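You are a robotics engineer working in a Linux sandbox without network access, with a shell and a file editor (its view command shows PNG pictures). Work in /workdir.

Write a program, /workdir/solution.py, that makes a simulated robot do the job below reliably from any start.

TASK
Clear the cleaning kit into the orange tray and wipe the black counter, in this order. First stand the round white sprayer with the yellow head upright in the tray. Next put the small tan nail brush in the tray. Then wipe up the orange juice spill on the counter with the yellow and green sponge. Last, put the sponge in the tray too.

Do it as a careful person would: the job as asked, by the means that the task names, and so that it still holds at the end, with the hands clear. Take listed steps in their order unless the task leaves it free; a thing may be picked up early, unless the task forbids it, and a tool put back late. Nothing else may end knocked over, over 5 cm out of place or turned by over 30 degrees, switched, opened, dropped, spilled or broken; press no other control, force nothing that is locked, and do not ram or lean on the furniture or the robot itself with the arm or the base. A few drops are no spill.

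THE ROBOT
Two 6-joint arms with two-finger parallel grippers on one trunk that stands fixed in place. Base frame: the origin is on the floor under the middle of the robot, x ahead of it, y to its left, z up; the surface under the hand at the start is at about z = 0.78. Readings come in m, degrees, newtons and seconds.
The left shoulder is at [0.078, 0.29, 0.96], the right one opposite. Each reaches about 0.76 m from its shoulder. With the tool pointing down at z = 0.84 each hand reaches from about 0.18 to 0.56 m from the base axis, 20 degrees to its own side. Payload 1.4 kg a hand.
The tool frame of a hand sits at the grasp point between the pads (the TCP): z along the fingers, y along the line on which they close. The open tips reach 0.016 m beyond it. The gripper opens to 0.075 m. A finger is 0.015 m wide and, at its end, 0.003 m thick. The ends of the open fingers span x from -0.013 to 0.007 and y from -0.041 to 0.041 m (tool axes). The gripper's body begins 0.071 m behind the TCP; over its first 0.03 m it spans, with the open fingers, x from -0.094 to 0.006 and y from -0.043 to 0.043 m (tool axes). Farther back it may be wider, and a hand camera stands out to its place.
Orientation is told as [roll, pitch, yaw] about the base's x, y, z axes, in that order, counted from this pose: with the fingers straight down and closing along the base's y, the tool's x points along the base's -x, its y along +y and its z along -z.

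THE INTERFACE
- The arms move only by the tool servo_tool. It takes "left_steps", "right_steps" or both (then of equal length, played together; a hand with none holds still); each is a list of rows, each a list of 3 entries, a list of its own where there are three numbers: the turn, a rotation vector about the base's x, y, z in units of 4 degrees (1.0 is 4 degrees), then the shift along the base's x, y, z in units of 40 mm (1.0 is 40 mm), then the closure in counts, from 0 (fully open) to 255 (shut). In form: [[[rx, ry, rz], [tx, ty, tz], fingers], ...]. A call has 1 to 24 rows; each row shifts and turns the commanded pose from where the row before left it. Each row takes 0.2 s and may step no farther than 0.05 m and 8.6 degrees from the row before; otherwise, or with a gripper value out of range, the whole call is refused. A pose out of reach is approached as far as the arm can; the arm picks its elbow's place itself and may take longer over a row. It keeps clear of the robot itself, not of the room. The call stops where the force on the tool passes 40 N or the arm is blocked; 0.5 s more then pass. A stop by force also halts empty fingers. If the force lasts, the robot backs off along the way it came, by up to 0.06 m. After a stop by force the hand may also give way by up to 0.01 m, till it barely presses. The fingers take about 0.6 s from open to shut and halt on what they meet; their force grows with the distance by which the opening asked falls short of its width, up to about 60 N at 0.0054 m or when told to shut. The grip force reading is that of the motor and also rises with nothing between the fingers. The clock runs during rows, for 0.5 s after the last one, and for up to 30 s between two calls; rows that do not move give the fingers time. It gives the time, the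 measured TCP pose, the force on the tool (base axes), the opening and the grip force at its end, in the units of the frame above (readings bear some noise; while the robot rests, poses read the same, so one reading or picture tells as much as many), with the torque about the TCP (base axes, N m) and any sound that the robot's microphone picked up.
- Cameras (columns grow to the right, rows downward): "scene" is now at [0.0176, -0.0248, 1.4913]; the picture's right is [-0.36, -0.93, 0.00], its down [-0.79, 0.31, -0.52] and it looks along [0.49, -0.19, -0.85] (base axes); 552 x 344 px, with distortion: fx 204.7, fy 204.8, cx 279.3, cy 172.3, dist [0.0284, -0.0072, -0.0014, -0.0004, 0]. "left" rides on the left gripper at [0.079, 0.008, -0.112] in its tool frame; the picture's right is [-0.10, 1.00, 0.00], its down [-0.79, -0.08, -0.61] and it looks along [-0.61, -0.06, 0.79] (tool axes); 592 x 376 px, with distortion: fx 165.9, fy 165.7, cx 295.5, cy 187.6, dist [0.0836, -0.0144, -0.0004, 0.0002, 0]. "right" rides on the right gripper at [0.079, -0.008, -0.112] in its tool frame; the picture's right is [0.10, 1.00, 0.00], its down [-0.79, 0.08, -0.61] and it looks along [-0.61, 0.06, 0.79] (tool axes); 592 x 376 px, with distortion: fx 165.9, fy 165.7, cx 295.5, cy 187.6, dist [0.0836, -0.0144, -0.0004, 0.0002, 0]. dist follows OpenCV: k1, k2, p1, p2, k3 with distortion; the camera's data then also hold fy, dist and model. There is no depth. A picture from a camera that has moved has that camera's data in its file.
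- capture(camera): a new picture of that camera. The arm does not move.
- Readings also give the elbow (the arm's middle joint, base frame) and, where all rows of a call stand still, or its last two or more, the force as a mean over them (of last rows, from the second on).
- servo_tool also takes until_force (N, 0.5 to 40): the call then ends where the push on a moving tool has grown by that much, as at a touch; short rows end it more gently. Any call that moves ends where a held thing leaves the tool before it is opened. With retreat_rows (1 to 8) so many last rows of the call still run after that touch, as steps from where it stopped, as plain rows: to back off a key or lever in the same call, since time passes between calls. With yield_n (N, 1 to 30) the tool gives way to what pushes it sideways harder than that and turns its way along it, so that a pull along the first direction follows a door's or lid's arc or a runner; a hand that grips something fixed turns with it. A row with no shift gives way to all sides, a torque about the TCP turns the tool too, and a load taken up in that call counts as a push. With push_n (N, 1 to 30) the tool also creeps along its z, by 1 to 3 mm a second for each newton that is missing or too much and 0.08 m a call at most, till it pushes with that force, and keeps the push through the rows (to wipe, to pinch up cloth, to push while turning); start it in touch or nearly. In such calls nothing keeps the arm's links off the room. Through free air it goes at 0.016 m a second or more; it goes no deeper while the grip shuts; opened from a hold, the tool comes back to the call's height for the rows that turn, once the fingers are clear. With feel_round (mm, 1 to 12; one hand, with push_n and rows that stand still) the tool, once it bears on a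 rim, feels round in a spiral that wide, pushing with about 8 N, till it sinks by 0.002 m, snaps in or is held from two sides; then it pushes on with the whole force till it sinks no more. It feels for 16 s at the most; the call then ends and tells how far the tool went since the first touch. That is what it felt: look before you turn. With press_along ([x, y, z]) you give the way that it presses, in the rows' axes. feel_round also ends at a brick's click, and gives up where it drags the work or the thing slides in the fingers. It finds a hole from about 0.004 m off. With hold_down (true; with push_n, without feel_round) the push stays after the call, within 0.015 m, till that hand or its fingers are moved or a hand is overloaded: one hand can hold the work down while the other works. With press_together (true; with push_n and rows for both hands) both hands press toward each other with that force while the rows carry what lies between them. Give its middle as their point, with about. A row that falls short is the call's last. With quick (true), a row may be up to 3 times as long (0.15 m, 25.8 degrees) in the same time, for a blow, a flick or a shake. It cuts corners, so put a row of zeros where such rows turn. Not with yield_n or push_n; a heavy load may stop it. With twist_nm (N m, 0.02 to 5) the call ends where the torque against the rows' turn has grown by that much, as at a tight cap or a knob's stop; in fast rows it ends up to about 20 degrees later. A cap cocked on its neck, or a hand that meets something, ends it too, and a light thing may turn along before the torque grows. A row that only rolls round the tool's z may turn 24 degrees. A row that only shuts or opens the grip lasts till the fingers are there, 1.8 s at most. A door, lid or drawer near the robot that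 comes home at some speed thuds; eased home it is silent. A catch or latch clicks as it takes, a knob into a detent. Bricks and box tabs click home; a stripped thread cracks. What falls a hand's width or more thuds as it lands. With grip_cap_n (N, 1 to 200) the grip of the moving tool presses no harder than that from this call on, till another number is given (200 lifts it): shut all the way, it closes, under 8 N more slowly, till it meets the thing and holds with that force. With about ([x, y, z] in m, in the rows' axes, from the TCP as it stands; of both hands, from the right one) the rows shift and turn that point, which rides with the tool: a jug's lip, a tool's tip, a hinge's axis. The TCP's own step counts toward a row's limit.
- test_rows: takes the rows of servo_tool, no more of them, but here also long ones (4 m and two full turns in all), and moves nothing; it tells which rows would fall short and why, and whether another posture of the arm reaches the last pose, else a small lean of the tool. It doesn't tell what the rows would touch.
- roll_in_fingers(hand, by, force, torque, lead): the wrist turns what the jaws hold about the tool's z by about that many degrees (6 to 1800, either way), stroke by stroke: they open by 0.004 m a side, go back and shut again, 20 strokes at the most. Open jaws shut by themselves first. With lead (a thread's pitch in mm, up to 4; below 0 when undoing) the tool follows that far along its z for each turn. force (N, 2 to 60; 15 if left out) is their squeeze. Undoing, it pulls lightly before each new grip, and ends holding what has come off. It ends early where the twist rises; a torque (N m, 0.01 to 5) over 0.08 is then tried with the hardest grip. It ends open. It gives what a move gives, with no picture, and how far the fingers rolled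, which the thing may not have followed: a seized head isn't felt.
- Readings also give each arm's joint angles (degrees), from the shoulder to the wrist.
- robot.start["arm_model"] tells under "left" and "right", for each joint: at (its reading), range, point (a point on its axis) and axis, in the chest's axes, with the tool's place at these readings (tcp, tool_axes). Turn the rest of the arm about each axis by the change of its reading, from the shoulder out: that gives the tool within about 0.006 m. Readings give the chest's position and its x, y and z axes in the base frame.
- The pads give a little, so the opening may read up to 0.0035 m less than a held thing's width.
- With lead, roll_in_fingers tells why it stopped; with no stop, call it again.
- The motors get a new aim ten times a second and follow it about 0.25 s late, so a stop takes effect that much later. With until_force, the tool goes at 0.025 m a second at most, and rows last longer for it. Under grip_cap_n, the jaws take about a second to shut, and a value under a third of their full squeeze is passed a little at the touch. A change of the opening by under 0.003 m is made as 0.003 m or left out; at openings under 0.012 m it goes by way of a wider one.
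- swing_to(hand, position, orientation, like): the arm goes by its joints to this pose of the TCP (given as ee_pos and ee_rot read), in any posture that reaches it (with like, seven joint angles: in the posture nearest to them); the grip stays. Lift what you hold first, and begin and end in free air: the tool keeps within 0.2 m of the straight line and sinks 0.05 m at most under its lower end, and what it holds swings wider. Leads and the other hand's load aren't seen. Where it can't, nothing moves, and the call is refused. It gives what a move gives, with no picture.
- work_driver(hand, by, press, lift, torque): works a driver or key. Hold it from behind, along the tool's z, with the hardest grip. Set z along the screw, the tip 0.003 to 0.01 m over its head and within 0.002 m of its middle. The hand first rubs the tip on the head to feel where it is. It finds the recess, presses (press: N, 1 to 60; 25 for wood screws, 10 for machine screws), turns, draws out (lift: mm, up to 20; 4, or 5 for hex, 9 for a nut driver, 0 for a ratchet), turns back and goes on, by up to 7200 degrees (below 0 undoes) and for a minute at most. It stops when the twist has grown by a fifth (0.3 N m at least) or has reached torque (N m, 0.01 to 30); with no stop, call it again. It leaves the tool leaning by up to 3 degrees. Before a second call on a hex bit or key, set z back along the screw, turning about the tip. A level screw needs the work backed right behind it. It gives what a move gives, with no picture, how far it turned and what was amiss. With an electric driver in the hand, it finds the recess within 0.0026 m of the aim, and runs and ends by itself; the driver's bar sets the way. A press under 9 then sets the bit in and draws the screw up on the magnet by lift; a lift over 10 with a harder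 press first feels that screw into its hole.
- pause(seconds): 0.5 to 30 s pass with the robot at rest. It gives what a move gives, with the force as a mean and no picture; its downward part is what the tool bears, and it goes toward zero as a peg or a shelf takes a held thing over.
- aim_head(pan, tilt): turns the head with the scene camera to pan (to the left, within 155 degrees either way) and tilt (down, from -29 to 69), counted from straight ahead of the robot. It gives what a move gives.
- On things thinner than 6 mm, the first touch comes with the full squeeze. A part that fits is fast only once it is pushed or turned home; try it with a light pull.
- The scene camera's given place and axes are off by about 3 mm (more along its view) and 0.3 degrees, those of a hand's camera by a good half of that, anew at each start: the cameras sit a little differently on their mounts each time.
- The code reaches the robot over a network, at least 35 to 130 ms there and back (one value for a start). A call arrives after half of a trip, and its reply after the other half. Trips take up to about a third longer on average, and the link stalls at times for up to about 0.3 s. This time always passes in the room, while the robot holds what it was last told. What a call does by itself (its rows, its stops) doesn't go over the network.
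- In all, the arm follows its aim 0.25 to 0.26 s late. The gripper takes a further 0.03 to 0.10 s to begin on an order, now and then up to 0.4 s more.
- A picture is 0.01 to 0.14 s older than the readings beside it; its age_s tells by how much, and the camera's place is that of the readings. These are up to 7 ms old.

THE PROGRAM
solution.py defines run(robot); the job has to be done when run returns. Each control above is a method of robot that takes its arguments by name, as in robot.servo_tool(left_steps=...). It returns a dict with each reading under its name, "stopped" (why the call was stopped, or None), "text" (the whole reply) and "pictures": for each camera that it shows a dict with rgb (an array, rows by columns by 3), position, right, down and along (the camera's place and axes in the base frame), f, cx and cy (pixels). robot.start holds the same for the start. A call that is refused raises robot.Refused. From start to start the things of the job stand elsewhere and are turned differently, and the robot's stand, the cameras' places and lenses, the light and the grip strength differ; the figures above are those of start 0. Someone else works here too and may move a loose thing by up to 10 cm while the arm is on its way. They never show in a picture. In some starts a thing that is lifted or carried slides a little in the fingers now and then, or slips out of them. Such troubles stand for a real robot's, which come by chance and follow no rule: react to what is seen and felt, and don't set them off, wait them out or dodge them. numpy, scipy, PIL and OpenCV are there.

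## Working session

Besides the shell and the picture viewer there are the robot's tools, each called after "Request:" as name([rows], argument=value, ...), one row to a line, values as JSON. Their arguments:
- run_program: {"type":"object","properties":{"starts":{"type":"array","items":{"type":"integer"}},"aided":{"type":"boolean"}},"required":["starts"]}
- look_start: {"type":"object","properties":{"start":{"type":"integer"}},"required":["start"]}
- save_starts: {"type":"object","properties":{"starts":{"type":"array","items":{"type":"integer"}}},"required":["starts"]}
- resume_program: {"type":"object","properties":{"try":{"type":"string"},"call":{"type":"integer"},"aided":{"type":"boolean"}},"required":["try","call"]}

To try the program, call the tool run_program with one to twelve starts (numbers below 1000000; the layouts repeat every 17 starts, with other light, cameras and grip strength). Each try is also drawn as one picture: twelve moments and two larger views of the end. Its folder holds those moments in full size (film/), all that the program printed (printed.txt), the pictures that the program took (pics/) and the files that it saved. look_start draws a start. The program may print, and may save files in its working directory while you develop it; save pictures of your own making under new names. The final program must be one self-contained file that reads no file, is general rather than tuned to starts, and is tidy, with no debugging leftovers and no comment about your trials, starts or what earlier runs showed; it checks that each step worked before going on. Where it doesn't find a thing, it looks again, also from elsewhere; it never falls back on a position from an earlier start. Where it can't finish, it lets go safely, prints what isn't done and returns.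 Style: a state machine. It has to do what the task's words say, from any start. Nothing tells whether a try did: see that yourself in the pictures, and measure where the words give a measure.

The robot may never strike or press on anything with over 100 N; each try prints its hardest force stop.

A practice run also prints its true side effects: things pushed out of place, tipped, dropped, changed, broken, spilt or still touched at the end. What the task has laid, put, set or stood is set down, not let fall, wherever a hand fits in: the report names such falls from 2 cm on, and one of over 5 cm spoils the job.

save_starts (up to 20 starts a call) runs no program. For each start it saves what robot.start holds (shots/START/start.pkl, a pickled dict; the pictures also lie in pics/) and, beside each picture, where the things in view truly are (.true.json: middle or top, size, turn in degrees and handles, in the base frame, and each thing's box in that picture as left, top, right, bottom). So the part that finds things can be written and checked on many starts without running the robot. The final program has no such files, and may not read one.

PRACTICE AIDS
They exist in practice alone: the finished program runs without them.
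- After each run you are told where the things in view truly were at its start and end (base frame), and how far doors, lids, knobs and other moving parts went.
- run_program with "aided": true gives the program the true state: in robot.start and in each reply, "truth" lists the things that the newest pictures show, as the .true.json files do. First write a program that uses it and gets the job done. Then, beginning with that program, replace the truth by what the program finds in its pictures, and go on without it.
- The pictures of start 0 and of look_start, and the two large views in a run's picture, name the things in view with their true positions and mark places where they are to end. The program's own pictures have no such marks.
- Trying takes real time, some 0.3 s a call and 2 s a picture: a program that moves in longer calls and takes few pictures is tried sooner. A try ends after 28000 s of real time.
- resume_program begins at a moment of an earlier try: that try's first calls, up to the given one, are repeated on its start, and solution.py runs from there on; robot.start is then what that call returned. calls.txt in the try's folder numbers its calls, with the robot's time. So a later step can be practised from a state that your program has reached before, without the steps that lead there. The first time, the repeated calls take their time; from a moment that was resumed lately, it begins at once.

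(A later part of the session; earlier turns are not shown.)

```bash
cd /workdir; cat src/30_vision.py
```

```text
# ---------------------------------------------------------------- vision

class View:
    """A picture and its camera. For a hand camera, hand is the tool's pose in the camera's frame."""

    # Hue range, saturation range and least chroma (of 255).
    COLOURS = {"orange": (3, 17, 0.30, 1.0, 18), "tan": (18, 38, 0.28, 0.85, 14),
               "green": (90, 165, 0.12, 1.0, 6), "yellow": (39, 66, 0.38, 1.0, 10)}

    def __init__(self, picture, hand=None, opening=None):
        axes = np.array([picture["right"], picture["down"], picture["along"]], float).T
        self.pose = shift(picture["position"])
        self.pose[:3, :3] = Rotation.from_matrix(axes).as_matrix()
        self.focal = picture["f"]
        self.matrix = np.array([[picture["f"], 0, picture["cx"]],
                                [0, picture.get("fy", picture["f"]), picture["cy"]], [0, 0, 1.0]])
        self.lens = np.array(picture.get("dist", np.zeros(5)), float)
        self.image = white_balanced(developed(np.asarray(picture["rgb"], np.float32)))
        self.hue, self.saturation, value = cv2.split(cv2.cvtColor(self.image / 255, cv2.COLOR_RGB2HSV))
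        self.value = value * 255
        hidden = np.ones(self.value.shape, bool)
        hidden[1:-1, 1:-1] = False
        if hand is not None:
            hidden |= self.silhouette(self.pose @ hand, Gripper.solids(opening))
        self.hidden = grown(hidden, 4)

    def project(self, points):
        """Pixels of base-frame points."""
        local = apply(inverse(self.pose), points)
        x, y = np.moveaxis(local[..., :2] / np.maximum(local[..., 2:], 1e-3), -1, 0)
        k1, k2, p1, p2, k3 = self.lens
        r = np.minimum(x * x + y * y, 4.5)
        gain = 1 + r * (k1 + r * (k2 + r * k3))
        flat = np.stack([x * gain + 2 * p1 * x * y + p2 * (r + 2 * x * x),
                         y * gain + 2 * p2 * x * y + p1 * (r + 2 * y * y)], -1)
        return np.clip(flat * np.diag(self.matrix)[:2] + self.matrix[:2, 2], -3000, 3000)

    def rays(self, pixels):
        """Directions of pixels in the camera's own axes."""
        if len(pixels) == 0:
            return np.zeros((0, 3))
        flat = cv2.undistortPointsIter(np.asarray(pixels, float).reshape(-1, 1, 2), self.matrix,
                                       self.lens, None, None, (3, 30, 1e-6))[:, 0]
        return unit(np.c_[flat, np.ones(len(flat))])

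    def on_level(self, pixels, height):
        """Where the pixels' rays come down to that height."""
        rays = self.rays(pixels) @ self.pose[:3, :3].T
        eye = place_of(self.pose)
        return eye + rays * ((height - eye[2]) / np.minimum(rays[:, 2], -0.02))[:, None]

    def looks_down_on(self, pose):
        """Whether a thing is seen steeply enough to tell where it is."""
        x, y, z = place_of(self.pose - pose)
        return np.hypot(x, y) < 1.2 * z

    def silhouette(self, pose, solids):
        mask = np.zeros(self.value.shape, np.uint8)
        for solid in solids:
            points = apply(pose, solid)
            points = points[apply(inverse(self.pose), points)[:, 2] > 0.005]
            if len(points) > 2:
                hull = cv2.convexHull(self.project(points).astype(np.float32))
                cv2.fillConvexPoly(mask, np.round(hull * 8).astype(np.int32), 1, shift=3)
        return mask > 0

    def mask(self, colour):
        if colour == "sponge":
            return closed(self.mask("green") | self.mask("yellow"))
        if colour == "rough":
            smooth = cv2.GaussianBlur(self.value, (0, 0), 1.5) + 1e-3
            return cv2.GaussianBlur(np.abs(self.value / smooth - 1), (0, 0), 1.5) > 0.028
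        if colour == "white":
            return (self.saturation < 0.25) & (self.value > 62)
        hue0, hue1, least, most, chroma = self.COLOURS[colour]
        mask = ((self.hue >= hue0) & (self.hue <= hue1) & (self.saturation >= least)
                & (self.saturation <= most) & (self.value * self.saturation >= chroma))
        return closed(mask) if colour == "green" else mask

    def outline(self, blob):
        """Rays along the part of a blob's edge that is in plain view, to a fraction of a pixel."""
        contours = cv2.findContours(blob.astype(np.uint8), cv2.RETR_EXTERNAL, cv2.CHAIN_APPROX_NONE)[0]
        edge = gaussian_filter1d(max(contours, key=len)[:, 0].astype(float), 1.5, axis=0, mode="wrap")
        along = unit(np.roll(edge, -1, 0) - np.roll(edge, 1, 0))
        outward = np.c_[-along[:, 1], along[:, 0]]
        samples = edge[:, None] + outward[:, None] * np.arange(-3, 3.6, 0.5)[:, None]
        colour = np.stack([map_coordinates(self.image[..., k], samples[..., ::-1].transpose(2, 0, 1),
                                           order=1, mode="nearest") for k in range(3)], -1)
        contrast = colour[:, :1] - colour[:, -1:]
        strength = (contrast ** 2).sum(-1)
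        inside = np.clip(((colour - colour[:, -1:]) * contrast).sum(-1) / (strength + 1e-6), 0, 1)
        column, row = np.round(edge).astype(int).T
        keep = ~self.hidden[row, column] & (strength[:, 0] > 100)
        pixels = (edge + outward * (inside.sum(1, keepdims=True) / 2 - 3.25))[keep]
        return self.rays(pixels[::1 + len(pixels) // 250])

    def gaps(self, pose, solids, rays):
        """By how many pixels each ray passes outside the solids, when they are at that pose."""
        to_camera = inverse(self.pose) @ pose
        gaps = []
        for solid in solids:
            seen = unit(apply(to_camera, solid))
            axis = unit(seen.sum(0))
            across = unit(np.cross(axis, Y))
            flat = seen @ np.c_[across, np.cross(axis, across)] / np.maximum(seen @ axis, 0.05)[:, None]
            hull = seen[cv2.convexHull(flat.astype(np.float32), returnPoints=False)[:, 0]]
            gaps.append((rays @ unit(np.cross(np.roll(hull, -1, 0), hull)).T).max(1))
        return np.min(gaps, 0) * self.focal


def developed(image):
    """The image with less grain; a very dark one is also brightened."""
    level = max(np.percentile(image.max(-1), 80), 1.0)
    if level > 58:
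        return cv2.GaussianBlur(image, (0, 0), 0.7)
    return (100 * (cv2.GaussianBlur(image, (0, 0), 1.2) / level) ** 0.75).astype(np.float32)


def white_balanced(image):
    """The image with its colour cast taken out, so that what is nearly grey in it comes out grey."""
    pixels = image[::4, ::4].reshape(-1, 3)
    pixels = pixels[(pixels.min(1) > 35) & (pixels.max(1) < 240)]
    tints, cast = pixels / pixels.mean(1, keepdims=True), np.ones(3, np.float32)
    for play in (0.2, 0.1, 0.06):
        grey = tints[np.abs(tints - cast).max(1) < play]
        if len(grey) > 100:
            cast = np.median(grey, 0)
    return image / cast


def grown(mask, radius):
    disc = cv2.getStructuringElement(cv2.MORPH_ELLIPSE, (2 * radius + 1, 2 * radius + 1))
    return cv2.dilate(mask.astype(np.uint8), disc) > 0


def closed(mask):
    return cv2.morphologyEx(mask.astype(np.uint8), cv2.MORPH_CLOSE, np.ones((3, 3))) > 0


def blobs(mask, least=15):
    """The mask's connected patches, largest first."""
    mask = cv2.morphologyEx(mask.astype(np.uint8), cv2.MORPH_OPEN, np.ones((3, 3)))
    _, labels, stats, _ = cv2.connectedComponentsWithStats(mask)
    order = 1 + np.argsort(-stats[1:, cv2.CC_STAT_AREA])
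    return [labels == k for k in order if stats[k, cv2.CC_STAT_AREA] >= least]


def specks(mask, most=15):
    """The mask's patches of no more than a few pixels."""
    _, labels, stats, _ = cv2.connectedComponentsWithStats(mask.astype(np.uint8))
    return mask & (stats[labels, cv2.CC_STAT_AREA] <= most)


def hull_of(blob):
    hull = cv2.convexHull(pixels_of(blob).astype(np.int32))
    return cv2.fillConvexPoly(np.zeros(blob.shape, np.uint8), hull, 1) > 0


def pixels_of(mask):
    return np.argwhere(mask)[:, ::-1]


def footprint(view, blob, height):
    """Middle, length, width and yaw of the smallest rectangle round a blob at that height."""
    points = view.on_level(pixels_of(blob & grown(~blob, 1)), height)[:, :2]
    middle, sides, yaw = cv2.minAreaRect(points.astype(np.float32))
    return np.array(middle), max(sides), min(sides), yaw + (90 if sides[1] > sides[0] else 0)


def refine(view, shape, pose, edges, spread, scales=(6, 2.5, 1.0), pivot=None):
    """Fit a pose to outline rays (by colour); spread holds the play along and about the axes.

    The axes are the base's, through the thing's origin, unless a pivot's pose gives others.
    Returns the pose and the share of the rays that lie on its outline.
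    """
    free = np.flatnonzero(spread)
    pivot = shift(place_of(pose)) if pivot is None else pivot
    local = inverse(pivot) @ pose

    def posed(x):
        change = np.zeros(6)
        change[free] = x
        return pivot @ shift(change[:3]) @ turn(change[3:]) @ local

    def residuals(x):
        trial = posed(x)
        return np.concatenate([view.gaps(trial, shape.parts[c], rays) for c, rays in edges.items()])

    x, gaps = robust_fit(residuals, np.asarray(spread)[free], scales)
    return posed(x), np.mean(np.abs(gaps) < 1.3)


def filled(view, shape, pose, colour):
    """How much of a thing's visible silhouette has its colour, and how much of it is visible."""
    region = view.silhouette(pose, shape.parts[colour])
    visible = region & ~view.hidden
    return view.mask(colour)[visible].sum() / max(visible.sum(), 1), visible.sum() / max(region.sum(), 1)


def find_tray(view, last=None):
    """The tray's pose; given its last pose, most of it may be hidden."""
    patches = blobs(view.mask("orange"), 100)[:3]
    rays = np.vstack([np.zeros((0, 3))] + [view.outline(blob) for blob in patches])
    if len(rays) < 40:
        return None
    middle, _, _, yaw = footprint(view, patches[0], COUNTER + Tray.rim)
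    guesses = ([] if last is None else [last]) + [upright(*middle, COUNTER, yaw + extra) for extra in (0, 90)]
    best, best_share = None, 0.55 if last is None else 0.25
    for guess in guesses:
        pose, _ = refine(view, Tray, guess, {"orange": rays}, (0.05, 0.05, 0, 0, 0, 20))
        share = outline_found(view, Tray, pose, "orange", rays)
        if share > best_share:
            best, best_share = pose, share + 0.03
    return best


def find_either_way(view, shape, tray, last=None):
    """A thing's shape as it lies, tumbled or not, and its pose; None if it is not seen."""
    pose = find_thing(view, shape, tray, last)
    if shape is Sprayer or (pose is not None and in_tray(pose, tray)):
        return None if pose is None else (shape, pose)
    best, best_match = None, 0.6
    for way in (shape, *TUMBLED[shape]):
        pose = find_thing(view, way, tray, last) if way.tumbled else pose
        match = 0.0 if pose is None else layers_match(view, way, pose) + 0.05 * (not way.tumbled)
        if match > best_match:
            best, best_match = (way, pose), match
        if match > 0.9:
            break
    return best


def layers_match(view, shape, pose, rigour=0.2):
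    """The share of a block's silhouette in which its top's colour is there or not as it should be.

    Where the other layer should show its colour and does not, that counts less by rigour.
    """
    (top_colour, top), (other_colour, other) = shape.layers.items()
    seen = [view.silhouette(pose, [solid]) & ~view.hidden for solid in (top, other)]
    whole = seen[0] | seen[1]
    eye, outward = place_of(inverse(pose) @ view.pose), top.mean(0) - other.mean(0)
    top_seen = seen[0] if (eye - top.mean(0)) @ outward > 0 else seen[0] & ~seen[1]
    if not whole.any():
        return 0.0
    coloured = view.mask(top_colour)
    worth = 1 - rigour * ~(top_seen | coloured | view.mask(other_colour))
    if top_colour == "tan" and coloured[whole].any():
        # Through the bristles the wood looks paler and rough; the juice is of a deeper colour.
        tones = view.saturation[whole & coloured]
        coloured &= (view.saturation > 0.84 * np.percentile(tones, 80)) | ~view.mask("rough")
        worth *= 1 - 3 * max(np.median(tones) - 0.5, 0)
    return np.mean(((coloured == top_seen) * worth)[whole])


def find_thing(view, shape, tray, last=None):
    """The pose of a thing of the kit. Given its last pose, it is sought near that, height included."""
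    play = 0.0 if last is None else 0.008
    if shape is Sprayer:
        return find_sprayer(view, play, last)
    if shape.tumbled:
        return find_tumbled(view, shape, *((np.eye(4), 0.88) if last is None else (last, 0.05)))
    if last is None or in_tray(last, tray):
        pose = find_block(view, BrushTop if shape is Brush else SpongeTop, tray, 0.15, play)
        if pose is not None and in_tray(pose, tray):
            return pose
    return find_block(view, shape, *((np.eye(4), 0.88) if last is None else (last, 0.15)), play)


def find_block(view, shape, near, reach, height_play):
    """The pose of the brush or the sponge lying flat within reach of another pose."""
    (colour, _), = shape.parts.items()
    best, best_score = None, 0.62
    for blob in block_patches(view, colour, view.mask(colour)):
        middle, length, _, yaw = footprint(view, blob, COUNTER + shape.size[2] - 0.006)
        rays = view.outline(blob)
        if not 0.04 < length < 0.26 or len(rays) < 20:
            continue
        if np.linalg.norm(middle - near[:2, 3]) > reach:
            continue
        if shape is Sponge and not is_sponge_coloured(view, blob):
            continue
        for guess in block_guesses(view, shape, blob, middle, length, yaw):
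            for play in (height_play, 0.0):
                pose, share = refine(view, shape, guess, {colour: rays}, (0.03, 0.03, play, 0, 0, 30))
                if -0.007 < pose[2, 3] - COUNTER < 0.014:
                    break
            fill, visible = filled(view, shape, pose, colour)
            score = outline_found(view, shape, pose, colour, rays) * fill + 0.05 * share
            if visible > 0.45 and score > best_score:
                best, best_score = pose, score
            if score > 0.92:
                break
    return best


def find_tumbled(view, shape, near, reach):
    """The pose of a block on its side or on its back; the bristles may hide part of the brush's wood."""
    (colour, _), = shape.parts.items()
    best, best_score = None, 0.0
    for blob in map(hull_of, block_patches(view, colour, closed(view.mask(colour)))):
        middle, length, _, yaw = footprint(view, blob, COUNTER + shape.size[2] / 2)
        rays = view.outline(blob)
        if not 0.04 < length < 0.26 or len(rays) < 20 or np.linalg.norm(middle - near[:2, 3]) > reach:
            continue
        for extra in range(0, 360, 45):
            pose, _ = refine(view, shape, upright(*middle, COUNTER, yaw + extra), {colour: rays},
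                             (0.03, 0.03, 0, 0, 0, 30))
            region = view.silhouette(pose, shape.parts[colour]) & ~view.hidden
            overlap = (region & blob).sum() / ((region | blob) & ~view.hidden).sum()
            fit = overlap * (1 + outline_found(view, shape, pose, colour, rays)) / 2
            score = fit * layers_match(view, shape, pose, 1.0) if fit > 0.58 else 0.0
            if score > best_score:
                best, best_score = pose, score
    return best


def sponge_lies_flat(view, spot):
    """Whether the sponge is seen to lie level near that spot, rather than tilted or lifted."""
    for shape in (SpongeTop, Sponge):
        (colour, solids), = shape.parts.items()
        for blob in blobs(view.mask(colour) & grown(view.silhouette(spot, solids), 30), 500)[:1]:
            rays = view.outline(blob)
            if len(rays) > 40:
                spread = 0.02, 0.02, 0.008, 0, 0, 20
                pose, share = refine(view, shape, spot, {colour: rays}, spread, (20, 6, 1.0))
                if share > 0.6 and pose[2, 3] < spot[2, 3] + 0.014:
                    return True
    return False


def block_patches(view, colour, mask):
    """The patches of a mask that may be a block."""
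    patches = blobs(mask, 30)[:6]
    if colour == "tan":
        patches += [part for blob in patches[:3] for part in blobs(paler_part(view, blob), 30)[:1]]
    return patches


def paler_part(view, blob):
    """Where the brush and the juice run into each other, the brush is the paler and brighter one."""
    core = blob & ~grown(~blob, 2)
    if not core.any():
        return core
    level, _ = cv2.threshold((255 * view.saturation[core]).astype(np.uint8), 0, 1, cv2.THRESH_OTSU)
    pale = blob & (255 * view.saturation <= level)
    pale = cv2.morphologyEx(pale.astype(np.uint8), cv2.MORPH_OPEN, np.ones((5, 5))) > 0
    if not pale.any() or not (core & ~pale).any():
        return pale
    return pale & (np.percentile(view.value[pale], 70) > 1.2 * np.median(view.value[core & ~pale]))


def block_guesses(view, shape, blob, middle, length, yaw):
    """Poses to start a fit from: the blob's own, then its ends, as it may run into a neighbour."""
    for extra in (0, 90, 45, -45):
        yield upright(*middle, COUNTER, yaw + extra)
    if length > 1.2 * shape.size[0]:
        for end, extra in itertools.product((-1, 1), (0, 90, 45, -45)):
            spare = length - (shape.size[0] if extra == 0 else 0.055)
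            yield upright(*middle, COUNTER, yaw) @ upright(end * spare / 2, 0, 0, extra)


def outline_found(view, shape, pose, colour, rays):
    """The share of a thing's expected outline along which an edge was seen."""
    region = view.silhouette(pose, shape.parts[colour])
    expected = pixels_of(region & grown(~region, 1) & ~view.hidden)
    rays = rays[np.abs(view.gaps(pose, shape.parts[colour], rays)) < 1.2 + len(expected) / 400]
    if len(expected) < 10 or len(rays) < 10:
        return 0.0
    nearest = np.arccos(np.clip(view.rays(expected) @ rays.T, -1, 1).max(1)) * view.focal
    return np.mean(nearest < 2.5)


def is_sponge_coloured(view, blob):
    """Green alone may be soap, yellow alone the sprayer; the sponge's green is the darker one."""
    green, yellow = (blob & view.mask("green")).sum(), (blob & view.mask("yellow")).sum()
    return green > 0.03 * blob.sum() and (yellow > 0.02 * blob.sum()
                                          or np.median(view.saturation[blob]) < 0.6)


def sprayer_heads(view):
    """The patches that may be the sprayer's head: yellow, and in part purer than the sponge."""
    pure = view.saturation > 0.72
    return [blob for blob in blobs(view.mask("yellow"), 15)[:5] if pure[blob].mean() > 0.2]


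def find_sprayer(view, height_play=0.0, last=None):
    """The pose of the sprayer standing upright; given its last pose, turned about like that."""
    best, best_score = None, 0.6
    tilt_play = 250 * height_play
    for blob in sprayer_heads(view):
        middle, _, _, yaw = footprint(view, blob, COUNTER + 0.176)
        edges = {"yellow": view.outline(blob)}
        if len(edges["yellow"]) < 12:
            continue
        yaws = yaw + np.array([0, 180, 90, -90]) if last is None else [yaw_of(last)]
        guesses = [upright(*middle, COUNTER, guess) @ shift([-0.008, 0, 0]) for guess in yaws]
        for guess in ([] if last is None else [last]) + guesses:
            pose, _ = refine(view, Sprayer, guess, edges, (0.03, 0.03, 0, 0, 0, 40), (4, 1.5))
            pose, score = fit_sprayer(view, pose, edges, (0.02, 0.02, height_play, tilt_play, tilt_play, 20))
            if score > best_score:
                best, best_score = pose, score
            if score > 0.88:
                return best
    return best


def fit_sprayer(view, pose, edges, spread):
    """Refine the sprayer's pose with the outline of its body as well; returns it with a score."""
    body = blobs(view.mask("white") & grown(view.silhouette(pose, Sprayer.parts["white"]), 9), 60)
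    if not body:
        return pose, 0.0
    pose, _ = refine(view, Sprayer, pose, dict(edges, white=view.outline(body[0])), spread, (3, 1.0))
    on_head = np.mean(np.abs(view.gaps(pose, Sprayer.parts["yellow"], edges["yellow"])) < 1.5)
    fills = [filled(view, Sprayer, pose, colour)[0] for colour in Sprayer.parts]
    return pose, (on_head + sum(fills)) / 3 if min(fills) > 0.45 else 0.0


def find_held(view, shape, tool, held):
    """A held thing's pose in the tool's frame, given how it was held before; None if unclear."""
    edges = {}
    for colour, solids in shape.parts.items():
        expected = view.silhouette(tool @ held, solids) & ~view.hidden
        patches = blobs(view.mask(colour) & grown(expected, 45), 100)
        if not patches:
            return None
        edges[colour] = view.outline(max(patches, key=lambda blob: (blob & expected).sum()))
    if min(map(len, edges.values())) < 20:
        return None
    best, best_share = None, 0.4
    for scales in ((2.5, 1.5), (12, 4, 1.5)):   # for a thing that has stayed, and for one that has slid
        pose, _ = refine(view, shape, tool @ held, edges, (0.005, 0.001, 0.005, 1, 10, 1), scales, tool)
        share = np.mean([outline_found(view, shape, pose, colour, rays) for colour, rays in edges.items()])
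        if share > best_share and all(filled(view, shape, pose, colour)[0] > 0.6 for colour in edges):
            best, best_share = inverse(tool) @ pose, share
    return best


def covered(view, things):
    """The pixels that show the things."""
    mask = np.zeros(view.value.shape, bool)
    for shape, pose in things.items():
        for solids in shape.parts.values():
            mask |= view.silhouette(pose, solids)
    return grown(mask, 2)


class Spill:
    """The juice: the largest flat tan patch with bare counter round it."""

    def __init__(self, view, patch):
        self.juice = self.outset = view.on_level(pixels_of(patch), COUNTER)
        self.brightness = np.median(view.value[patch])

    @classmethod
    def find(cls, view, things):
        known = covered(view, things)
        for patch in blobs(view.mask("tan") & ~known, 60):
            middle, length, width, _ = footprint(view, patch, COUNTER)
            border = grown(patch, 5) & ~grown(patch, 2) & ~known
            bare = np.mean(view.value[border] < 0.6 * np.median(view.value[patch]))
            if bare > 0.75 and 0.04 < width and length < 0.25 and np.linalg.norm(middle) < 0.8:
                return cls(view, patch)
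        return None

    def look_again(self, view, things, clutter, for_drops=False):
        """Note the juice that is left; the film that a wipe leaves is much darker.

        A single drop is hardly larger than a pixel, and so it looks dimmer and paler.
        """
        def nearby(mask, reach):
            points = view.on_level(pixels_of(mask & ~covered(view, things)), COUNTER)
            away = np.linalg.norm(points[:, None] - self.outset[::2], axis=-1).min(-1)
            return points[(away < reach) & (clutter.distance(points) > 0.005)]

        puddles = nearby(view.mask("tan") & (view.value > 0.55 * self.brightness), 0.05)
        self.juice = puddles if len(puddles) > 2 else puddles[:0]
        if for_drops:
            drops = specks(view.value > 0.43 * self.brightness) & (view.hue < 45) & (view.saturation > 0.1)
            self.juice = np.vstack([self.juice, nearby(drops, 0.02)])


class Clutter:
    """The other things on the counter: a map of the distance from all that is not dark."""

    CORNER, CELL, CELLS, HEIGHT = np.array([0.1, -0.8]), 0.005, (180, 320), 0.04

    def __init__(self, view, things, spill):
        cells = np.moveaxis(np.indices(self.CELLS), 0, -1) * self.CELL + self.CORNER
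        pixels = view.project(np.insert(cells, 2, COUNTER, -1))
        juice = np.zeros(view.value.shape, bool)
        juice[tuple(np.round(view.project(spill.outset)).astype(int).T[::-1])] = True
        bright = (view.value > 0.6 * spill.brightness) & ~covered(view, things) & ~grown(juice, 3)
        busy = np.any([np.zeros_like(bright), *blobs(bright, 30)], 0)
        taken = map_coordinates(busy, np.moveaxis(pixels[..., ::-1], -1, 0), order=0, cval=1)
        self.gaps = (distance_transform_edt(~taken) - distance_transform_edt(taken)) * self.CELL

    def distance(self, points):
        cells = np.moveaxis((points[..., :2] - self.CORNER) / self.CELL, -1, 0)
        beside = map_coordinates(self.gaps, cells, order=1, mode="nearest")
        return np.maximum(beside, points[..., 2] - COUNTER - self.HEIGHT)
```

```bash
cd /workdir; cat src/40_arm.py
```

```text
# ---------------------------------------------------------------- arms

STAND = (-0.3, -0.5, 0.0), (0.162, 0.5, 0.86)   # a box round the robot's own stand


class Arm:
    """One arm. Poses are the hand's true ones: the readings corrected by calibrate()."""

    SHOULDER, UPPER, FORE, KINK, WRIST = 0.02, 0.264, 0.25224, 13.76, 0.074
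    TOOL = shift([0.044, 0, 0.1663])
    # Joint ranges; the elbow's ends short of being stretched.
    LOW = np.array([-148.0, -88, 26, -88, 2, -118])
    HIGH = np.array([173.0, 118, 175, 88, 178, 118])
    # By how much friction makes each joint trail its command.
    LAG = np.array([0.17, 0.6, 0.3, 0.24, 0.25, 0.25])
    WRIST_MOTOR = apply(about(Y, -90), lathe((0.036, -0.03), (0.036, 0.03), (0.036, 0.076))[::2])

    def __init__(self, robot, side):
        self.robot, self.side = robot, side
        self.sign = 1 if side == "right" else -1
        self.base = shift(np.add(robot.start["chest position"], [0.06, -0.3 * self.sign, 0]))
        self.joint_error, self.base_error = np.zeros(6), np.zeros(3)
        self.lead, self.closure = np.zeros(6), 0
        self.load = self.held = None
        self.calibrated = False
        self.take_readings(robot.start)
        self.mount = inverse(self.read_pose) @ View(robot.start["pictures"][side]).pose

    def take_readings(self, reply):
        self.read_pose = shift(reply[self.side + "_ee_pos"])
        rotation = Rotation.from_euler("xyz", reply[self.side + "_ee_rot"], degrees=True)
        self.read_pose[:3, :3] = rotation.as_matrix() * [-1, 1, -1]
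        self.opening = reply[self.side + "_opening"]
        self.grip_force = reply[self.side + "_grip_force"]

    def holds(self):
        return self.opening > 0.008 and self.grip_force > 2.0

    # Kinematics of the ideal arm.

    def frames(self, joints):
        """Poses of the shoulder, the elbow, the forearm's end, the wrist's middle and the tool."""
        q = np.moveaxis(joints, -1, 0)
        chain = [self.base @ about(Z, self.sign * q[0]) @ shift(X * self.SHOULDER)]
        for angle, length in ((q[1], self.UPPER), (q[2] - self.KINK, self.FORE),
                              (q[3] + self.KINK, self.WRIST)):
            chain.append(chain[-1] @ about(Y, angle) @ shift(Z * length))
        hand = about(X, self.sign * (q[4] - 90)) @ about(Z, self.sign * q[5]) @ self.TOOL
        return chain + [chain[-1] @ hand]

    def solve(self, tool):
        """Joints for a tool pose; a pose out of reach gives joints out of range."""
        local = inverse(self.base) @ tool @ inverse(self.TOOL)
        azimuth = np.degrees(np.arctan2(local[..., 1, 3], local[..., 0, 3]))
        local = about(Z, -azimuth) @ local
        pitch = np.arctan2(local[..., 0, 2], local[..., 2, 2]) % (2 * np.pi)
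        out = local[..., 0, 3] - self.WRIST * np.sin(pitch) - self.SHOULDER
        up = local[..., 2, 3] - self.WRIST * np.cos(pitch)
        bend = np.arccos(np.clip((out ** 2 + up ** 2 - self.UPPER ** 2 - self.FORE ** 2)
                                 / (2 * self.UPPER * self.FORE), -1, 1))
        upper = np.arctan2(out, up) - np.arctan2(self.FORE * np.sin(bend),
                                                 self.UPPER + self.FORE * np.cos(bend))
        pitch, upper, bend = np.degrees([pitch, upper, bend])
        hand = about(Y, -pitch) @ local
        swing = np.degrees(np.arctan2(-hand[..., 1, 2], hand[..., 2, 2]))
        spin = np.degrees(np.arctan2(-hand[..., 0, 1], hand[..., 0, 0]))
        return np.stack([self.sign * azimuth, upper, bend + self.KINK, pitch - upper - bend - self.KINK,
                         90 + self.sign * swing, self.sign * spin], -1)

    # Kinematics of the real arm.

    def joints_for(self, tool):
        return self.solve(shift(-self.base_error) @ tool)

    def pose_for(self, joints):
        return shift(self.base_error) @ self.frames(joints)[-1]

    def joint_range(self):
        return self.LOW + np.maximum(self.joint_error, 0), self.HIGH + np.minimum(self.joint_error, 0)

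    def margin(self, tool):
        """The least room that any joint has left at a tool pose; below zero it is out of reach."""
        joints, (low, high) = self.joints_for(tool), self.joint_range()
        return np.minimum(joints - low, high - joints).min(-1)

    def strain(self, tool):
        """By how much the elbow is too straight at a tool pose to guide the hand precisely."""
        return np.maximum(54 - self.joints_for(tool)[..., 2] + self.joint_error[2], 0)

    def clears_body(self, tool):
        """Whether, going by the readings, the hand and the forearm keep clear of the robot's body."""
        shoulder, _, forearm, _, hand = self.frames(self.joints_for(tool) - self.joint_error)
        points = apply(hand, np.vstack([Gripper.fingers(Gripper.widest), Gripper.body(Gripper.widest)]))
        from_shoulder = np.linalg.norm(points - place_of(shoulder)[..., None, :], axis=-1)
        hand_clear = np.all((from_shoulder > 0.066) & (box_distance(points, *STAND) > 0.012), -1)
        return hand_clear & ((forearm[..., 0, 3] > 0.21) | (forearm[..., 2, 3] > 1.0))

    def nearest(self, tool, spare=3.0):
        """The joints within range that come nearest to a tool pose."""
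        low, high = self.joint_range()
        return np.clip(self.joints_for(tool), low + spare, high - spare)

    def bearing(self, point):
        offset = point - place_of(self.base)
        return np.degrees(np.arctan2(offset[..., 1], offset[..., 0]))

    @property
    def pose(self):
        return self.pose_for(self.solve(self.read_pose) + self.joint_error)

    def skin(self, tool, opening):
        """Points on the hand and the wrist."""
        wrist = shift(self.base_error) @ self.frames(self.joints_for(tool))[-2]
        return np.concatenate([apply(tool, np.vstack([Gripper.fingers(opening), Gripper.body(opening)])),
                               apply(wrist, self.WRIST_MOTOR)], -2)

    def spine(self, tool):
        """Points along the middle of the arm and the hand."""
        chain = [place_of(frame) + self.base_error for frame in self.frames(self.joints_for(tool))]
        return np.stack([first + share * (last - first) for first, last in zip(chain, chain[1:])
                         for share in np.linspace(0.2, 1, 5)], -2)

    # Sight.

    def look(self):
        """A view from the hand's camera, with the camera where it truly is."""
        picture = self.robot.capture(camera=self.side)["pictures"][self.side]
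        view = View(picture, inverse(self.mount), self.opening)
        self.read_pose = view.pose @ inverse(self.mount)
        view.pose = self.pose @ self.mount
        return view

    def calibrate(self, sightings, tray):
        """Fit the arm's errors to sightings of the tray, each (view, pose as read, outline rays).

        Returns whether the fit explains what was seen.
        """
        read = np.stack([sighting[1] for sighting in sightings])
        joints = self.solve(read)

        def errors(x):
            """The readings are off mainly in orientation, so the base makes up for the place."""
            return x[:6], x[6:] + place_of(read - self.frames(joints + x[:6])[-1]).mean(0)

        def residuals(x):
            self.joint_error, self.base_error = errors(x)
            gaps = []
            for tool, (view, _, rays) in zip(self.pose_for(joints + x[:6]), sightings):
                view.pose = tool @ self.mount
                gaps.append(view.gaps(tray, Tray.parts["orange"], rays[::3]))
            return np.concatenate(gaps)

        robust_fit(residuals, (0.6, 0.6, 0.6, 3, 3, 3, 0.008, 0.008, 0.005), (25, 10, 4, 1.5))
        self.calibrated = np.mean([outline_found(view, Tray, tray, "orange", rays)
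                                   for view, _, rays in sightings]) > 0.7
        if not self.calibrated:
            self.joint_error, self.base_error = np.zeros(6), np.zeros(3)
        return self.calibrated

    # Motion.

    def play(self, rows, **options):
        reply = self.robot.servo_tool(**{self.side + "_steps": rows}, **options)
        self.take_readings(reply)
        if reply["stopped"]:
            self.lead = np.zeros(6)
        return reply["stopped"]

    def play_through(self, aims, **options):
        """Go through joint readings; returns why it stopped, if so, and the readings left.

        Each joint's command leads it by its lag. The rows count from where the hand is,
        so they also make up for what it missed before.
        """
        joints, leads = np.vstack([self.solve(self.read_pose), aims]), [self.lead]
        for aim, step in zip(aims, np.diff(joints, axis=0)):
            gain = np.interp(aim[2], (32, 48), (0, 7))   # a straight elbow's lag is erratic
            leads.append(np.clip(leads[-1] + gain * step, -self.LAG, self.LAG))
        commands, self.lead = self.frames(joints + leads)[-1], leads[-1]
        rows, aim_of_row = [], []
        for k, (rotvec, offset) in enumerate(map(difference, commands, commands[1:])):
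            count = 1 + int(max(np.linalg.norm(rotvec) / 8.0, np.linalg.norm(offset) / 0.045))
            rows += [[(rotvec / count / 4).tolist(), (offset / count / 0.04).tolist(), self.closure]] * count
            aim_of_row += [k] * count
        for first in range(0, len(rows), 24):
            stopped = self.play(rows[first:first + 24], **options)
            if stopped:
                row = re.search(r"row (\d+)", stopped)
                return stopped, aims[aim_of_row[first:][:int(row[1]) if row else 1][-1]:]
        return None, []

    def follow(self, path, **options):
        """Lead the hand along the poses, one a row; returns why it stopped early, if it did.

        A soft thing that gives in the fingers can be reported as lost; then the hand goes on.
        """
        aims = self.joints_for(np.asarray(path)) - self.joint_error
        for _ in range(6):
            stopped, aims = self.play_through(aims, **options)
            if not (stopped and "left the tool" in stopped and self.holds()):
                break
        return stopped

    def move(self, goal, step=0.012, **options):
        return self.follow(between(self.pose, goal, step, 4.0), **options)

    def settle(self, goal):
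        """Close the gap that the soft joints leave, above all in the way that the fingers close."""
        for _ in range(3):
            rotvec, offset = difference(np.eye(4), inverse(goal) @ self.pose)
            if np.all(np.abs(offset) < (0.004, 0.002, 0.003)) and np.linalg.norm(rotvec) < 2:
                break
            stopped = self.move(goal)
            if stopped:
                return stopped
        if differ(self.pose, goal, 0.015, 10):
            raise Setback(f"the {self.side} hand does not get where it should")
        return None

    def creep(self, start, goal):
        """Go along a straight way in short steps and get back onto it after each."""
        for station in [start, *between(start, goal, 0.009)]:
            stopped = self.settle(station)
            if stopped:
                return stopped
        return None

    def set_fingers(self, opening, rows=4, **options):
        self.closure = int(np.clip(round(255 * (1 - opening / Gripper.widest)), 0, 255))
        return self.play([[[0, 0, 0], [0, 0, 0], self.closure]] * rows, **options)
```

```bash
cd /workdir; cat src/50_plans.py
```

```text
# ---------------------------------------------------------------- plans
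# "things" maps each shape that stands on the counter or in the tray to its pose.

OVER_RIM = 0.08     # a lift that takes a thing clear over the tray's rim
HIGH = 1.04         # a height at which the hand passes over the sprayer
STROKE = 0.035      # the length of a push with the fingertips
QUARTER_TURN = 72   # a roll from which a block settles onto its next face


def clearance(points, things):
    """For each set of points, its least distance from the things and from the robot's stand."""
    gaps = [shape.distance(apply(inverse(pose), points)) for shape, pose in things.items()]
    return np.min([box_distance(points, *STAND), *gaps], 0).min(-1)


def without(things, *shapes):
    return {shape: pose for shape, pose in things.items() if shape not in shapes}


def joints_above(arm, tool, height, toward):
    """The tool raised to a height and, as far as its reach demands, turned like another pose."""
    rotvec = np.outer(np.linspace(0, 1, 6), difference(tool, toward)[0])
    poses = displaced(tool, rotvec, Z * max(0.0, height - tool[2, 3]))
    return arm.nearest(poses[np.argmax(np.minimum(arm.margin(poses), 2.0))], 1.0)


def plan_route(arm, goal, things, lowest=0.0):
    """The lowest way to a tool pose that keeps the hand and its load well clear of everything."""
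    start, best, best_room = arm.pose, None, -np.inf
    for height in [lowest] + [h for h in np.arange(0.86, 1.13, 0.02) if h > lowest]:
        stations = [arm.joints_for(start), joints_above(arm, start, height, goal),
                    joints_above(arm, goal, height, start), arm.nearest(goal, 1.0)]
        joints = []
        for first, last in zip(stations, stations[1:]):
            length = np.linalg.norm(place_of(arm.pose_for(last) - arm.pose_for(first)))
            count = int(np.ceil(max(np.abs(last - first).max() / 6.5, length / 0.028) - 0.1))
            joints.extend(np.linspace(first, last, count + 1)[1:])
        path = arm.pose_for(np.array(joints + [stations[-1]]))
        tools = np.concatenate([[start], path])
        points = arm.skin(tools, arm.opening)
        if arm.load:
            points = np.concatenate([points, apply(tools @ arm.held, arm.load.skin())], -2)
        gaps = np.minimum(clearance(points, things), points[..., 2].min(-1) - COUNTER)
        from_ends = [np.linalg.norm(points[..., :2] - points[k, :, :2], axis=-1).max(-1) for k in (0, -1)]
        wanted = np.minimum(gaps[0] + 0.25 * from_ends[0], gaps[-1] + 0.25 * from_ends[1]) - 0.004
        room = (gaps - np.minimum(wanted, 0.028)).min()
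        if room >= 0:
            return path
        if room > best_room and gaps[1:].min() > min(0.01, gaps[0]):
            best, best_room = path, room
    if best is None:
        raise Setback(f"the {arm.side} hand finds no free way")
    return best


def plan_way_in(arm, obstacles):
    """The end of a level move that takes the load from the counter's edge in to beside the tray.

    None if it is that far in already, or if the way is not free.
    """
    depth = obstacles[Tray][0, 3] - (arm.pose @ arm.held)[0, 3]
    ahead, aside = grid(np.arange(0.02, max(depth, 0.03), 0.01), np.arange(-0.06, 0.061, 0.01))
    tools = upright(*np.multiply.outer([ahead, aside], np.linspace(0, 1, 7)), 0, 0) @ arm.pose
    points = np.concatenate([arm.skin(tools, arm.opening), apply(tools @ arm.held, arm.load.skin())], -2)
    gaps = clearance(points, without(obstacles, arm.load))
    free = ((arm.margin(tools[:, 1:]).min(1) > 3) & (gaps[:, -1] > 0.015)
            & (gaps.min(1) > np.minimum(gaps[:, 0], 0.015) - 0.001))
    if depth < 0.03 or not free.any():
        return None
    return tools[free][np.argmax((ahead - 0.3 * abs(aside))[free]), -1]


def grips_of(shape):
    """The tool poses that take a thing, in its frame, and how awkward each is."""
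    if shape is Sprayer:
        heading, skew, lean = grid((0, 180), range(-30, 31, 5), range(15, 50, 5))
        return (shift([0, 0, 0.17]) @ tool_turn(heading + skew, lean),
                abs(lean - 30) + 1.5 * abs(skew) + heading / 6)
    heading, lean, roll, back = grid((0, 180), range(-20, 55, 5), range(-15, 16, 3), (0, 0.01, 0.02))
    tools = tool_turn(0.0, lean, roll)
    lowest = apply(tools, Gripper.fingers(shape.size[1]))[..., 2].min(-1)
    height = shape.fingertips_at - lowest - 0.0003 * abs(roll)
    ahead = -back - 0.008 * np.sin(np.radians(lean))
    return (upright(0, 0, 0, heading) @ upright(ahead, 0, height, 0) @ tools,
            abs(lean - shape.best_lean) + 4 * abs(roll) + 1200 * back)


def is_awkward(grip):
    """Whether a block is taken too much aslant to be wiped with or set into the tray."""
    return abs(grip[0, 2]) > np.sin(np.radians(31)) or abs(grip[1, 2]) > np.sin(np.radians(7))


def is_unsure(arm, pose, grip):
    """Whether a grip on a block at that pose is likely to miss it or to tip it."""
    return arm.strain(pose @ grip) > 10 or abs(grip[1, 2]) > np.sin(np.radians(7))


def plan_grips(arm, shape, things):
    """The grips with which the arm can take a thing where it lies, best first."""
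    grips, cost = grips_of(shape)
    tools = things[shape] @ grips
    margin = np.min([arm.margin(pose) for pose in (
        tools, tools @ shape.approach, raised(tools, 0.02))], 0)
    cost = cost + np.maximum(10 - margin, 0) + 1.5 * arm.strain(tools)
    grips, tools, cost = grips[margin > 2], tools[margin > 2], cost[margin > 2]
    clear = np.all([arm.clears_body(pose) for pose in (
        tools, tools @ shape.approach, raised(tools @ shape.approach, 0.025))], 0)
    points = arm.skin(tools, shape.approach_opening)
    room = np.minimum(clearance(points, without(things, shape)),
                      apply(tools, Gripper.body(0))[..., 2].min(-1) - COUNTER - 0.01)
    cost = cost + 3000 * np.maximum(0.012 - room, 0)
    return [grips[k] for k in np.argsort(cost) if clear[k] and room[k] > 0.003]


def pushes_of(shape):
    """The places at which fingertips can push a block, in its frame, each with x along the push."""
    length, width, _ = shape.size / 2
    places = upright(*np.transpose([(-0.028, -width, 0.011, 90), (0.028, -width, 0.011, 90),
                                    (-length, 0, 0.011, 0)]))
    turns, slants = grid((0, 180), (-36, -18, 0, 18, 36))
    return np.concatenate([about(Z, turns) @ place @ about(Z, slants) for place in places])


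def pushed(pose, pushes):
    """Where each push takes a block, which turns the more the farther from its middle it is pushed."""
    step, poses = (pose @ pushes)[:, :3, 0] * (STROKE + 0.01) / 4, pose
    for _ in range(4):
        lever = place_of(poses @ pushes - poses) * [1, 1, 0]
        spin = np.cross(lever, step) / ((lever ** 2).sum(-1, keepdims=True) + 0.025 ** 2)
        poses = displaced(poses @ pushes, np.degrees(spin), step) @ inverse(pushes)
    return poses


def hardship(arm, shape, pose, tray):
    """How hard a block is to take: close along the tray, or far off and crosswise to the arm."""
    halves = apply(inverse(tray) @ pose, corners((-0.02, 0.02), (0,), (0,)))
    finger_room = Tray.beside(halves).max(-1) - Tray.brim - shape.size[1] / 2
    offset = place_of(pose - arm.base)[..., :2]
    far, crosswise = np.linalg.norm(offset, axis=-1), np.abs((unit(offset) * pose[..., :2, 1]).sum(-1))
    return (2 * np.maximum(0.04 - finger_room, 0) + np.maximum(far + 0.2 * crosswise - 0.64, 0)
            + np.maximum(far - 0.52, 0))


def useful_pushes(arm, shape, pose, obstacles):
    """The pushes that make a block easier to take and drive it into nothing, each with its gain."""
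    tray, pushes = obstacles[Tray], pushes_of(shape)
    results, contacts = pushed(pose, pushes), inverse(tray) @ pose @ pushes
    gain = hardship(arm, shape, pose, tray) - hardship(arm, shape, results, tray)
    points, others = apply(results, shape.skin()), without(obstacles, shape, Tray)
    free = clearance(points, others) > min(clearance(apply(pose, shape.skin()), others), 0) - 0.003
    off_tray = ((Tray.beside(apply(inverse(tray), points)).min(-1) > Tray.brim / 2)
                | (Tray.beside(place_of(contacts @ shift(0.01 * X))) > Tray.beside(place_of(contacts))))
    off_edge = place_of(results)[:, 0] > min(pose[0, 3] - 0.005, tray[0, 3] - 0.05)
    useful = (gain > 0.015) & free & off_tray & off_edge
    return zip(pose @ pushes[useful], gain[useful])


def plan_nudge(arm, shape, pose, obstacles):
    """Two tool poses between which the shut fingers push a block to where it is easier to take.

    None if no push helps, or if the fingers cannot get behind it.
    """
    aside, lean, roll, run_up = grid(range(-45, 46, 15), range(0, 55, 10), (-24, -12, 0, 12, 24),
                                     (0.007, 0.012, 0.02, 0.03, 0.045))
    effort = lean / 2 + abs(roll) + abs(aside) / 2 + 300 * run_up
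    best, best_cost = None, np.inf
    for push, gain in useful_pushes(arm, shape, pose, obstacles):
        contact, way = place_of(push), push[:3, 0]
        touch = shift(contact) @ tool_turn(arm.bearing(contact) + aside, lean, roll) @ shift(-0.016 * Z)
        starts, ends = shift(-np.outer(run_up, way)) @ touch, shift(STROKE * way) @ touch
        room = clearance(arm.skin(starts, 0.0), obstacles)
        usable = room > 0.002
        for tool in (starts, ends, starts @ shape.approach):
            usable[usable] = (arm.margin(tool[usable]) > 3) & arm.clears_body(tool[usable])
        for share in np.linspace(0.2, 1, 5):
            points = arm.skin((starts + share * (ends - starts))[usable], 0.0)
            room[usable] = np.minimum(room[usable], clearance(points, without(obstacles, shape)))
        cost = effort + arm.strain(starts) + 6000 * np.maximum(0.01 - room, 0) - 1500 * gain
        k = np.argmin(np.where(usable & (room > 0.002), cost, np.inf))
        if usable[k] and room[k] > 0.002 and cost[k] < best_cost:
            best, best_cost = (starts[k], ends[k]), cost[k]
    return best


def plan_spots(arm, shape, held, things):
    """Poses in the tray for a thing held like that, and how much room each leaves round it."""
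    x, y, yaw = grid(np.arange(-0.09, 0.091, 0.005), np.arange(-0.06, 0.061, 0.005), range(0, 360, 15))
    spots, others = things[Tray] @ upright(x, y, Tray.floor, yaw), without(things, shape)
    tools = spots @ inverse(held)
    spots = spots[np.minimum(arm.margin(tools), arm.margin(raised(tools, OVER_RIM))) > 3]
    for points in (shape.skin()[::10], shape.skin()):
        room = clearance(apply(spots, points), others)
        spots, room = spots[room > -shape.give], room[room > -shape.give]
    tools = spots @ inverse(held)
    hand = np.min([clearance(arm.skin(raised(tools, height), shape.width), others)
                   for height in (0, OVER_RIM / 2)], 0)
    # The fingers open slowly and may brush against what stands beside them.
    opened = clearance(apply(tools, Gripper.fingers(shape.release_opening)), others) + 0.005
    hand = np.minimum(hand, opened)
    return spots[hand > 0.001], np.minimum(room, hand)[hand > 0.001]


def plan_spot(arm, shape, held, things):
    """Where in the tray to set a held thing down; None if there is no room for it."""
    spots, room = plan_spots(arm, shape, held, things)
    if len(spots) == 0:
        return None
    tools = spots @ inverse(held)
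    score = -0.00002 * np.abs(arm.joints_for(tools)[:, 5]) - 0.0002 * arm.strain(tools)
    if shape is Sprayer:
        from_left_arm = np.linalg.norm(place_of(spots)[:, :2] - [0.06, 0.3], axis=1)
        score = 5 * score + np.minimum(room, 0.010) + 0.2 * from_left_arm
    elif shape is Brush and Sponge in things and not in_tray(things[Sponge], things[Tray]):
        left = room_for_sponge(arm, spots, things)
        score += np.minimum(room + 0.003, left) + 0.1 * (room + left)
    else:
        score += room
    return spots[np.argmax(score)]


def room_for_sponge(arm, brush_spots, things):
    """For each spot of the brush, the most room that the sponge would still find."""
    grip = shift([0, 0, 0.025]) @ tool_turn(0.0, 20.0)
    spots, room = plan_spots(arm, Sponge, inverse(grip), without(things, Brush))
    points = np.vstack([Sponge.skin()[1::2], apply(grip, Gripper.fingers(Sponge.size[1])[:36:3])])
    best, to_brush = np.full(len(brush_spots), -0.02), inverse(brush_spots)
    for k in np.argsort(-room)[:400:2]:
        gaps = Brush.distance(apply(to_brush @ spots[k], points)).min(-1)
        best = np.maximum(best, np.minimum(gaps, room[k]))
    return best


def plan_views(arm, middle, things, heights=(0.99, 1.02, 1.05)):
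    """Tool poses from which the hand's camera looks down on a place from different sides."""
    views = []
    for aside in (45, 0, -45):
        heading = arm.bearing(middle) + aside * arm.sign
        height, lean = grid(heights, (10, 15, 20, 25, 30, 35, 40))
        back = np.multiply.outer((height - 0.84) * np.tan(np.radians(lean)) + 0.01, X)
        tools = upright(*middle[:2], height, heading) @ shift(-back) @ tool_turn(0.0, lean)
        usable = (arm.margin(tools) > 6) & (clearance(arm.skin(tools, Gripper.widest), things) > 0.04)
        views.extend(tools[usable & arm.clears_body(tools)][:1])
    return views


def plan_counter_spot(arm, near, things, clutter, spill):
    """The nearest free place on the counter to set the load down and take it again with a good grip.

    A block that has tumbled is set on its edge, so that it comes to lie a quarter turn further.
    """
    shape = arm.load
    posture = shape.rolled(QUARTER_TURN) if shape.tumbled else np.eye(4)
    hold = posture @ inverse(arm.held)
    x, y, yaw = grid(np.arange(-0.2, 0.21, 0.02), np.arange(-0.24, 0.25, 0.02), range(0, 360, 15))
    spots = upright(near[0, 3] + x, near[1, 3] + y, COUNTER, yaw_of(near) + yaw)
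    grips, cost = grips_of(shape)
    easy = grips[np.argmin(cost)]
    reached = place_of(spots)[:, 0] > min(near[0, 3], things[Tray][0, 3]) - 0.001
    for tool in (hold, hold @ shape.approach, easy, easy @ shape.approach):
        reached[reached] = arm.margin(spots[reached] @ tool) > 4
        reached[reached] = arm.clears_body(spots[reached] @ tool)
    cost = np.hypot(x, y) + 0.0003 * abs(wrap(yaw)) + 0.01 * arm.strain(spots @ easy)
    spots, cost = spots[reached], cost[reached]
    points = np.concatenate([apply(spots, shape.skin())] + [
        arm.skin(spots @ grip, shape.approach_opening) for grip in (hold, easy)], -2)
    room = clearance(points, without(things, shape))
    spots, cost, points, room = (array[room > 0.008] for array in (spots, cost, points, room))
    if len(spots) == 0:
        raise Setback(f"there is no place to set the {shape.name} down")
    if spill is not None:
        room = np.minimum(room, clutter.distance(points).min(-1))
        room = np.minimum(room, shape.distance(apply(inverse(spots), spill.outset[::5])).min(-1))
    return spots[np.argmin(cost + 10 * np.maximum(0.02 - room, 0))] @ posture


def plan_strokes(arm, juice, things, clutter):
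    """Strokes of the held sponge, across its length, that cover the juice; each as its two ends."""
    half_lane, overrun = 0.03, 0.035
    yaw, aside = grid(range(0, 360, 15), np.arange(-0.06, 0.061, 0.01))
    lanes = upright(*juice.mean(0), yaw) @ upright(aside, 0, 0, 0)
    stations = np.arange(-0.12, 0.121, 0.01)
    poses = lanes[:, None] @ upright(0, stations, 0, 0)
    tools = poses @ inverse(arm.held)
    free = np.minimum(arm.margin(tools), arm.margin(raised(tools, 0.03))) > 4
    sponge = np.vstack([Sponge.skin(), Sponge.skin() + 0.02 * Z])
    points = np.concatenate([apply(poses[free], sponge), arm.skin(tools[free], arm.opening)[:, ::3]], -2)
    crowded = np.zeros(free.shape, bool)
    crowded[free] = clutter.distance(points).min(-1) < 0.008
    free[free] = clearance(points, without(things, Sponge)) > 0.008
    local = apply(inverse(lanes), juice)
    left, strokes, last_yaw = np.ones(len(juice), bool), [], yaw_of(arm.pose @ arm.held)
    while left.any() and len(strokes) < 4:
        options = []
        for k, usable in itertools.product(range(len(lanes)), (free & ~crowded, free)):
            across, along = np.abs(local[k, :, 0]), local[k, :, 1]
            inside = left & (across < half_lane)
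            if not inside.any():
                continue
            wanted = (stations > along[inside].min() - overrun) & (stations < along[inside].max() + overrun)
            run = max(np.split(np.arange(len(stations)), np.flatnonzero(np.diff(usable[k] & wanted)) + 1),
                      key=lambda part: (usable[k] & wanted)[part].sum())
            if len(run) < 5 or not (usable[k] & wanted)[run].all():
                continue
            wiped = inside & (along > stations[run[0]]) & (along < stations[run[-1]])
            score = (wiped.sum() / left.sum() + 0.3 * len(run) / wanted.sum() - 0.15 * crowded[k, run].sum()
                     - 0.001 * abs(wrap(yaw[k] - last_yaw)) - 2 * across[inside].mean())
            options.append((score, k, run, wiped))
        if not options:
            break
        _, k, run, wiped = max(options, key=lambda option: option[0])
        if not wiped.any():
            break
        strokes.append(poses[k, run[[0, -1]]])
        left, last_yaw = left & ~wiped, yaw[k]
    return strokes


def plan_lookout(arm, eye, spill, things, clutter):
    """A tool pose, low over the counter, at which the arm does not hide the spill from the head."""
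    middle, now = spill.outset.mean(0), arm.pose @ arm.held
    x, y, yaw = grid(np.arange(-0.04, 0.21, 0.02), np.arange(-0.2, 0.21, 0.02), range(-60, 61, 30))
    poses = upright(middle[0] + x, middle[1] + y, COUNTER + 0.05, yaw_of(now) + yaw)
    poses = poses[arm.margin(poses @ inverse(arm.held)) > 4]
    tools = poses @ inverse(arm.held)
    points = np.concatenate([apply(poses, Sponge.skin()), arm.skin(tools, arm.opening)[:, ::3]], -2)
    room = np.minimum(clearance(points, without(things, Sponge)), clutter.distance(points).min(-1) + 0.005)
    gaps = []
    for solid, radius in ((points, 0.0), (arm.spine(tools), 0.05)):
        scale = (eye[2] - COUNTER) / (eye[2] - solid[..., 2:])
        shadow = eye + (solid - eye) * scale
        gaps.append((np.linalg.norm(shadow - middle, axis=-1) - radius * scale[..., 0]).min(-1))
    in_sight = np.min(gaps, 0) - np.linalg.norm(spill.outset - middle, axis=-1).max()
    score = (np.minimum(in_sight, 0.03) + 10 * np.minimum(room - 0.02, 0)
             - 0.05 * np.linalg.norm(place_of(poses - now), axis=-1))
    return tools[np.argmax(score)]
```

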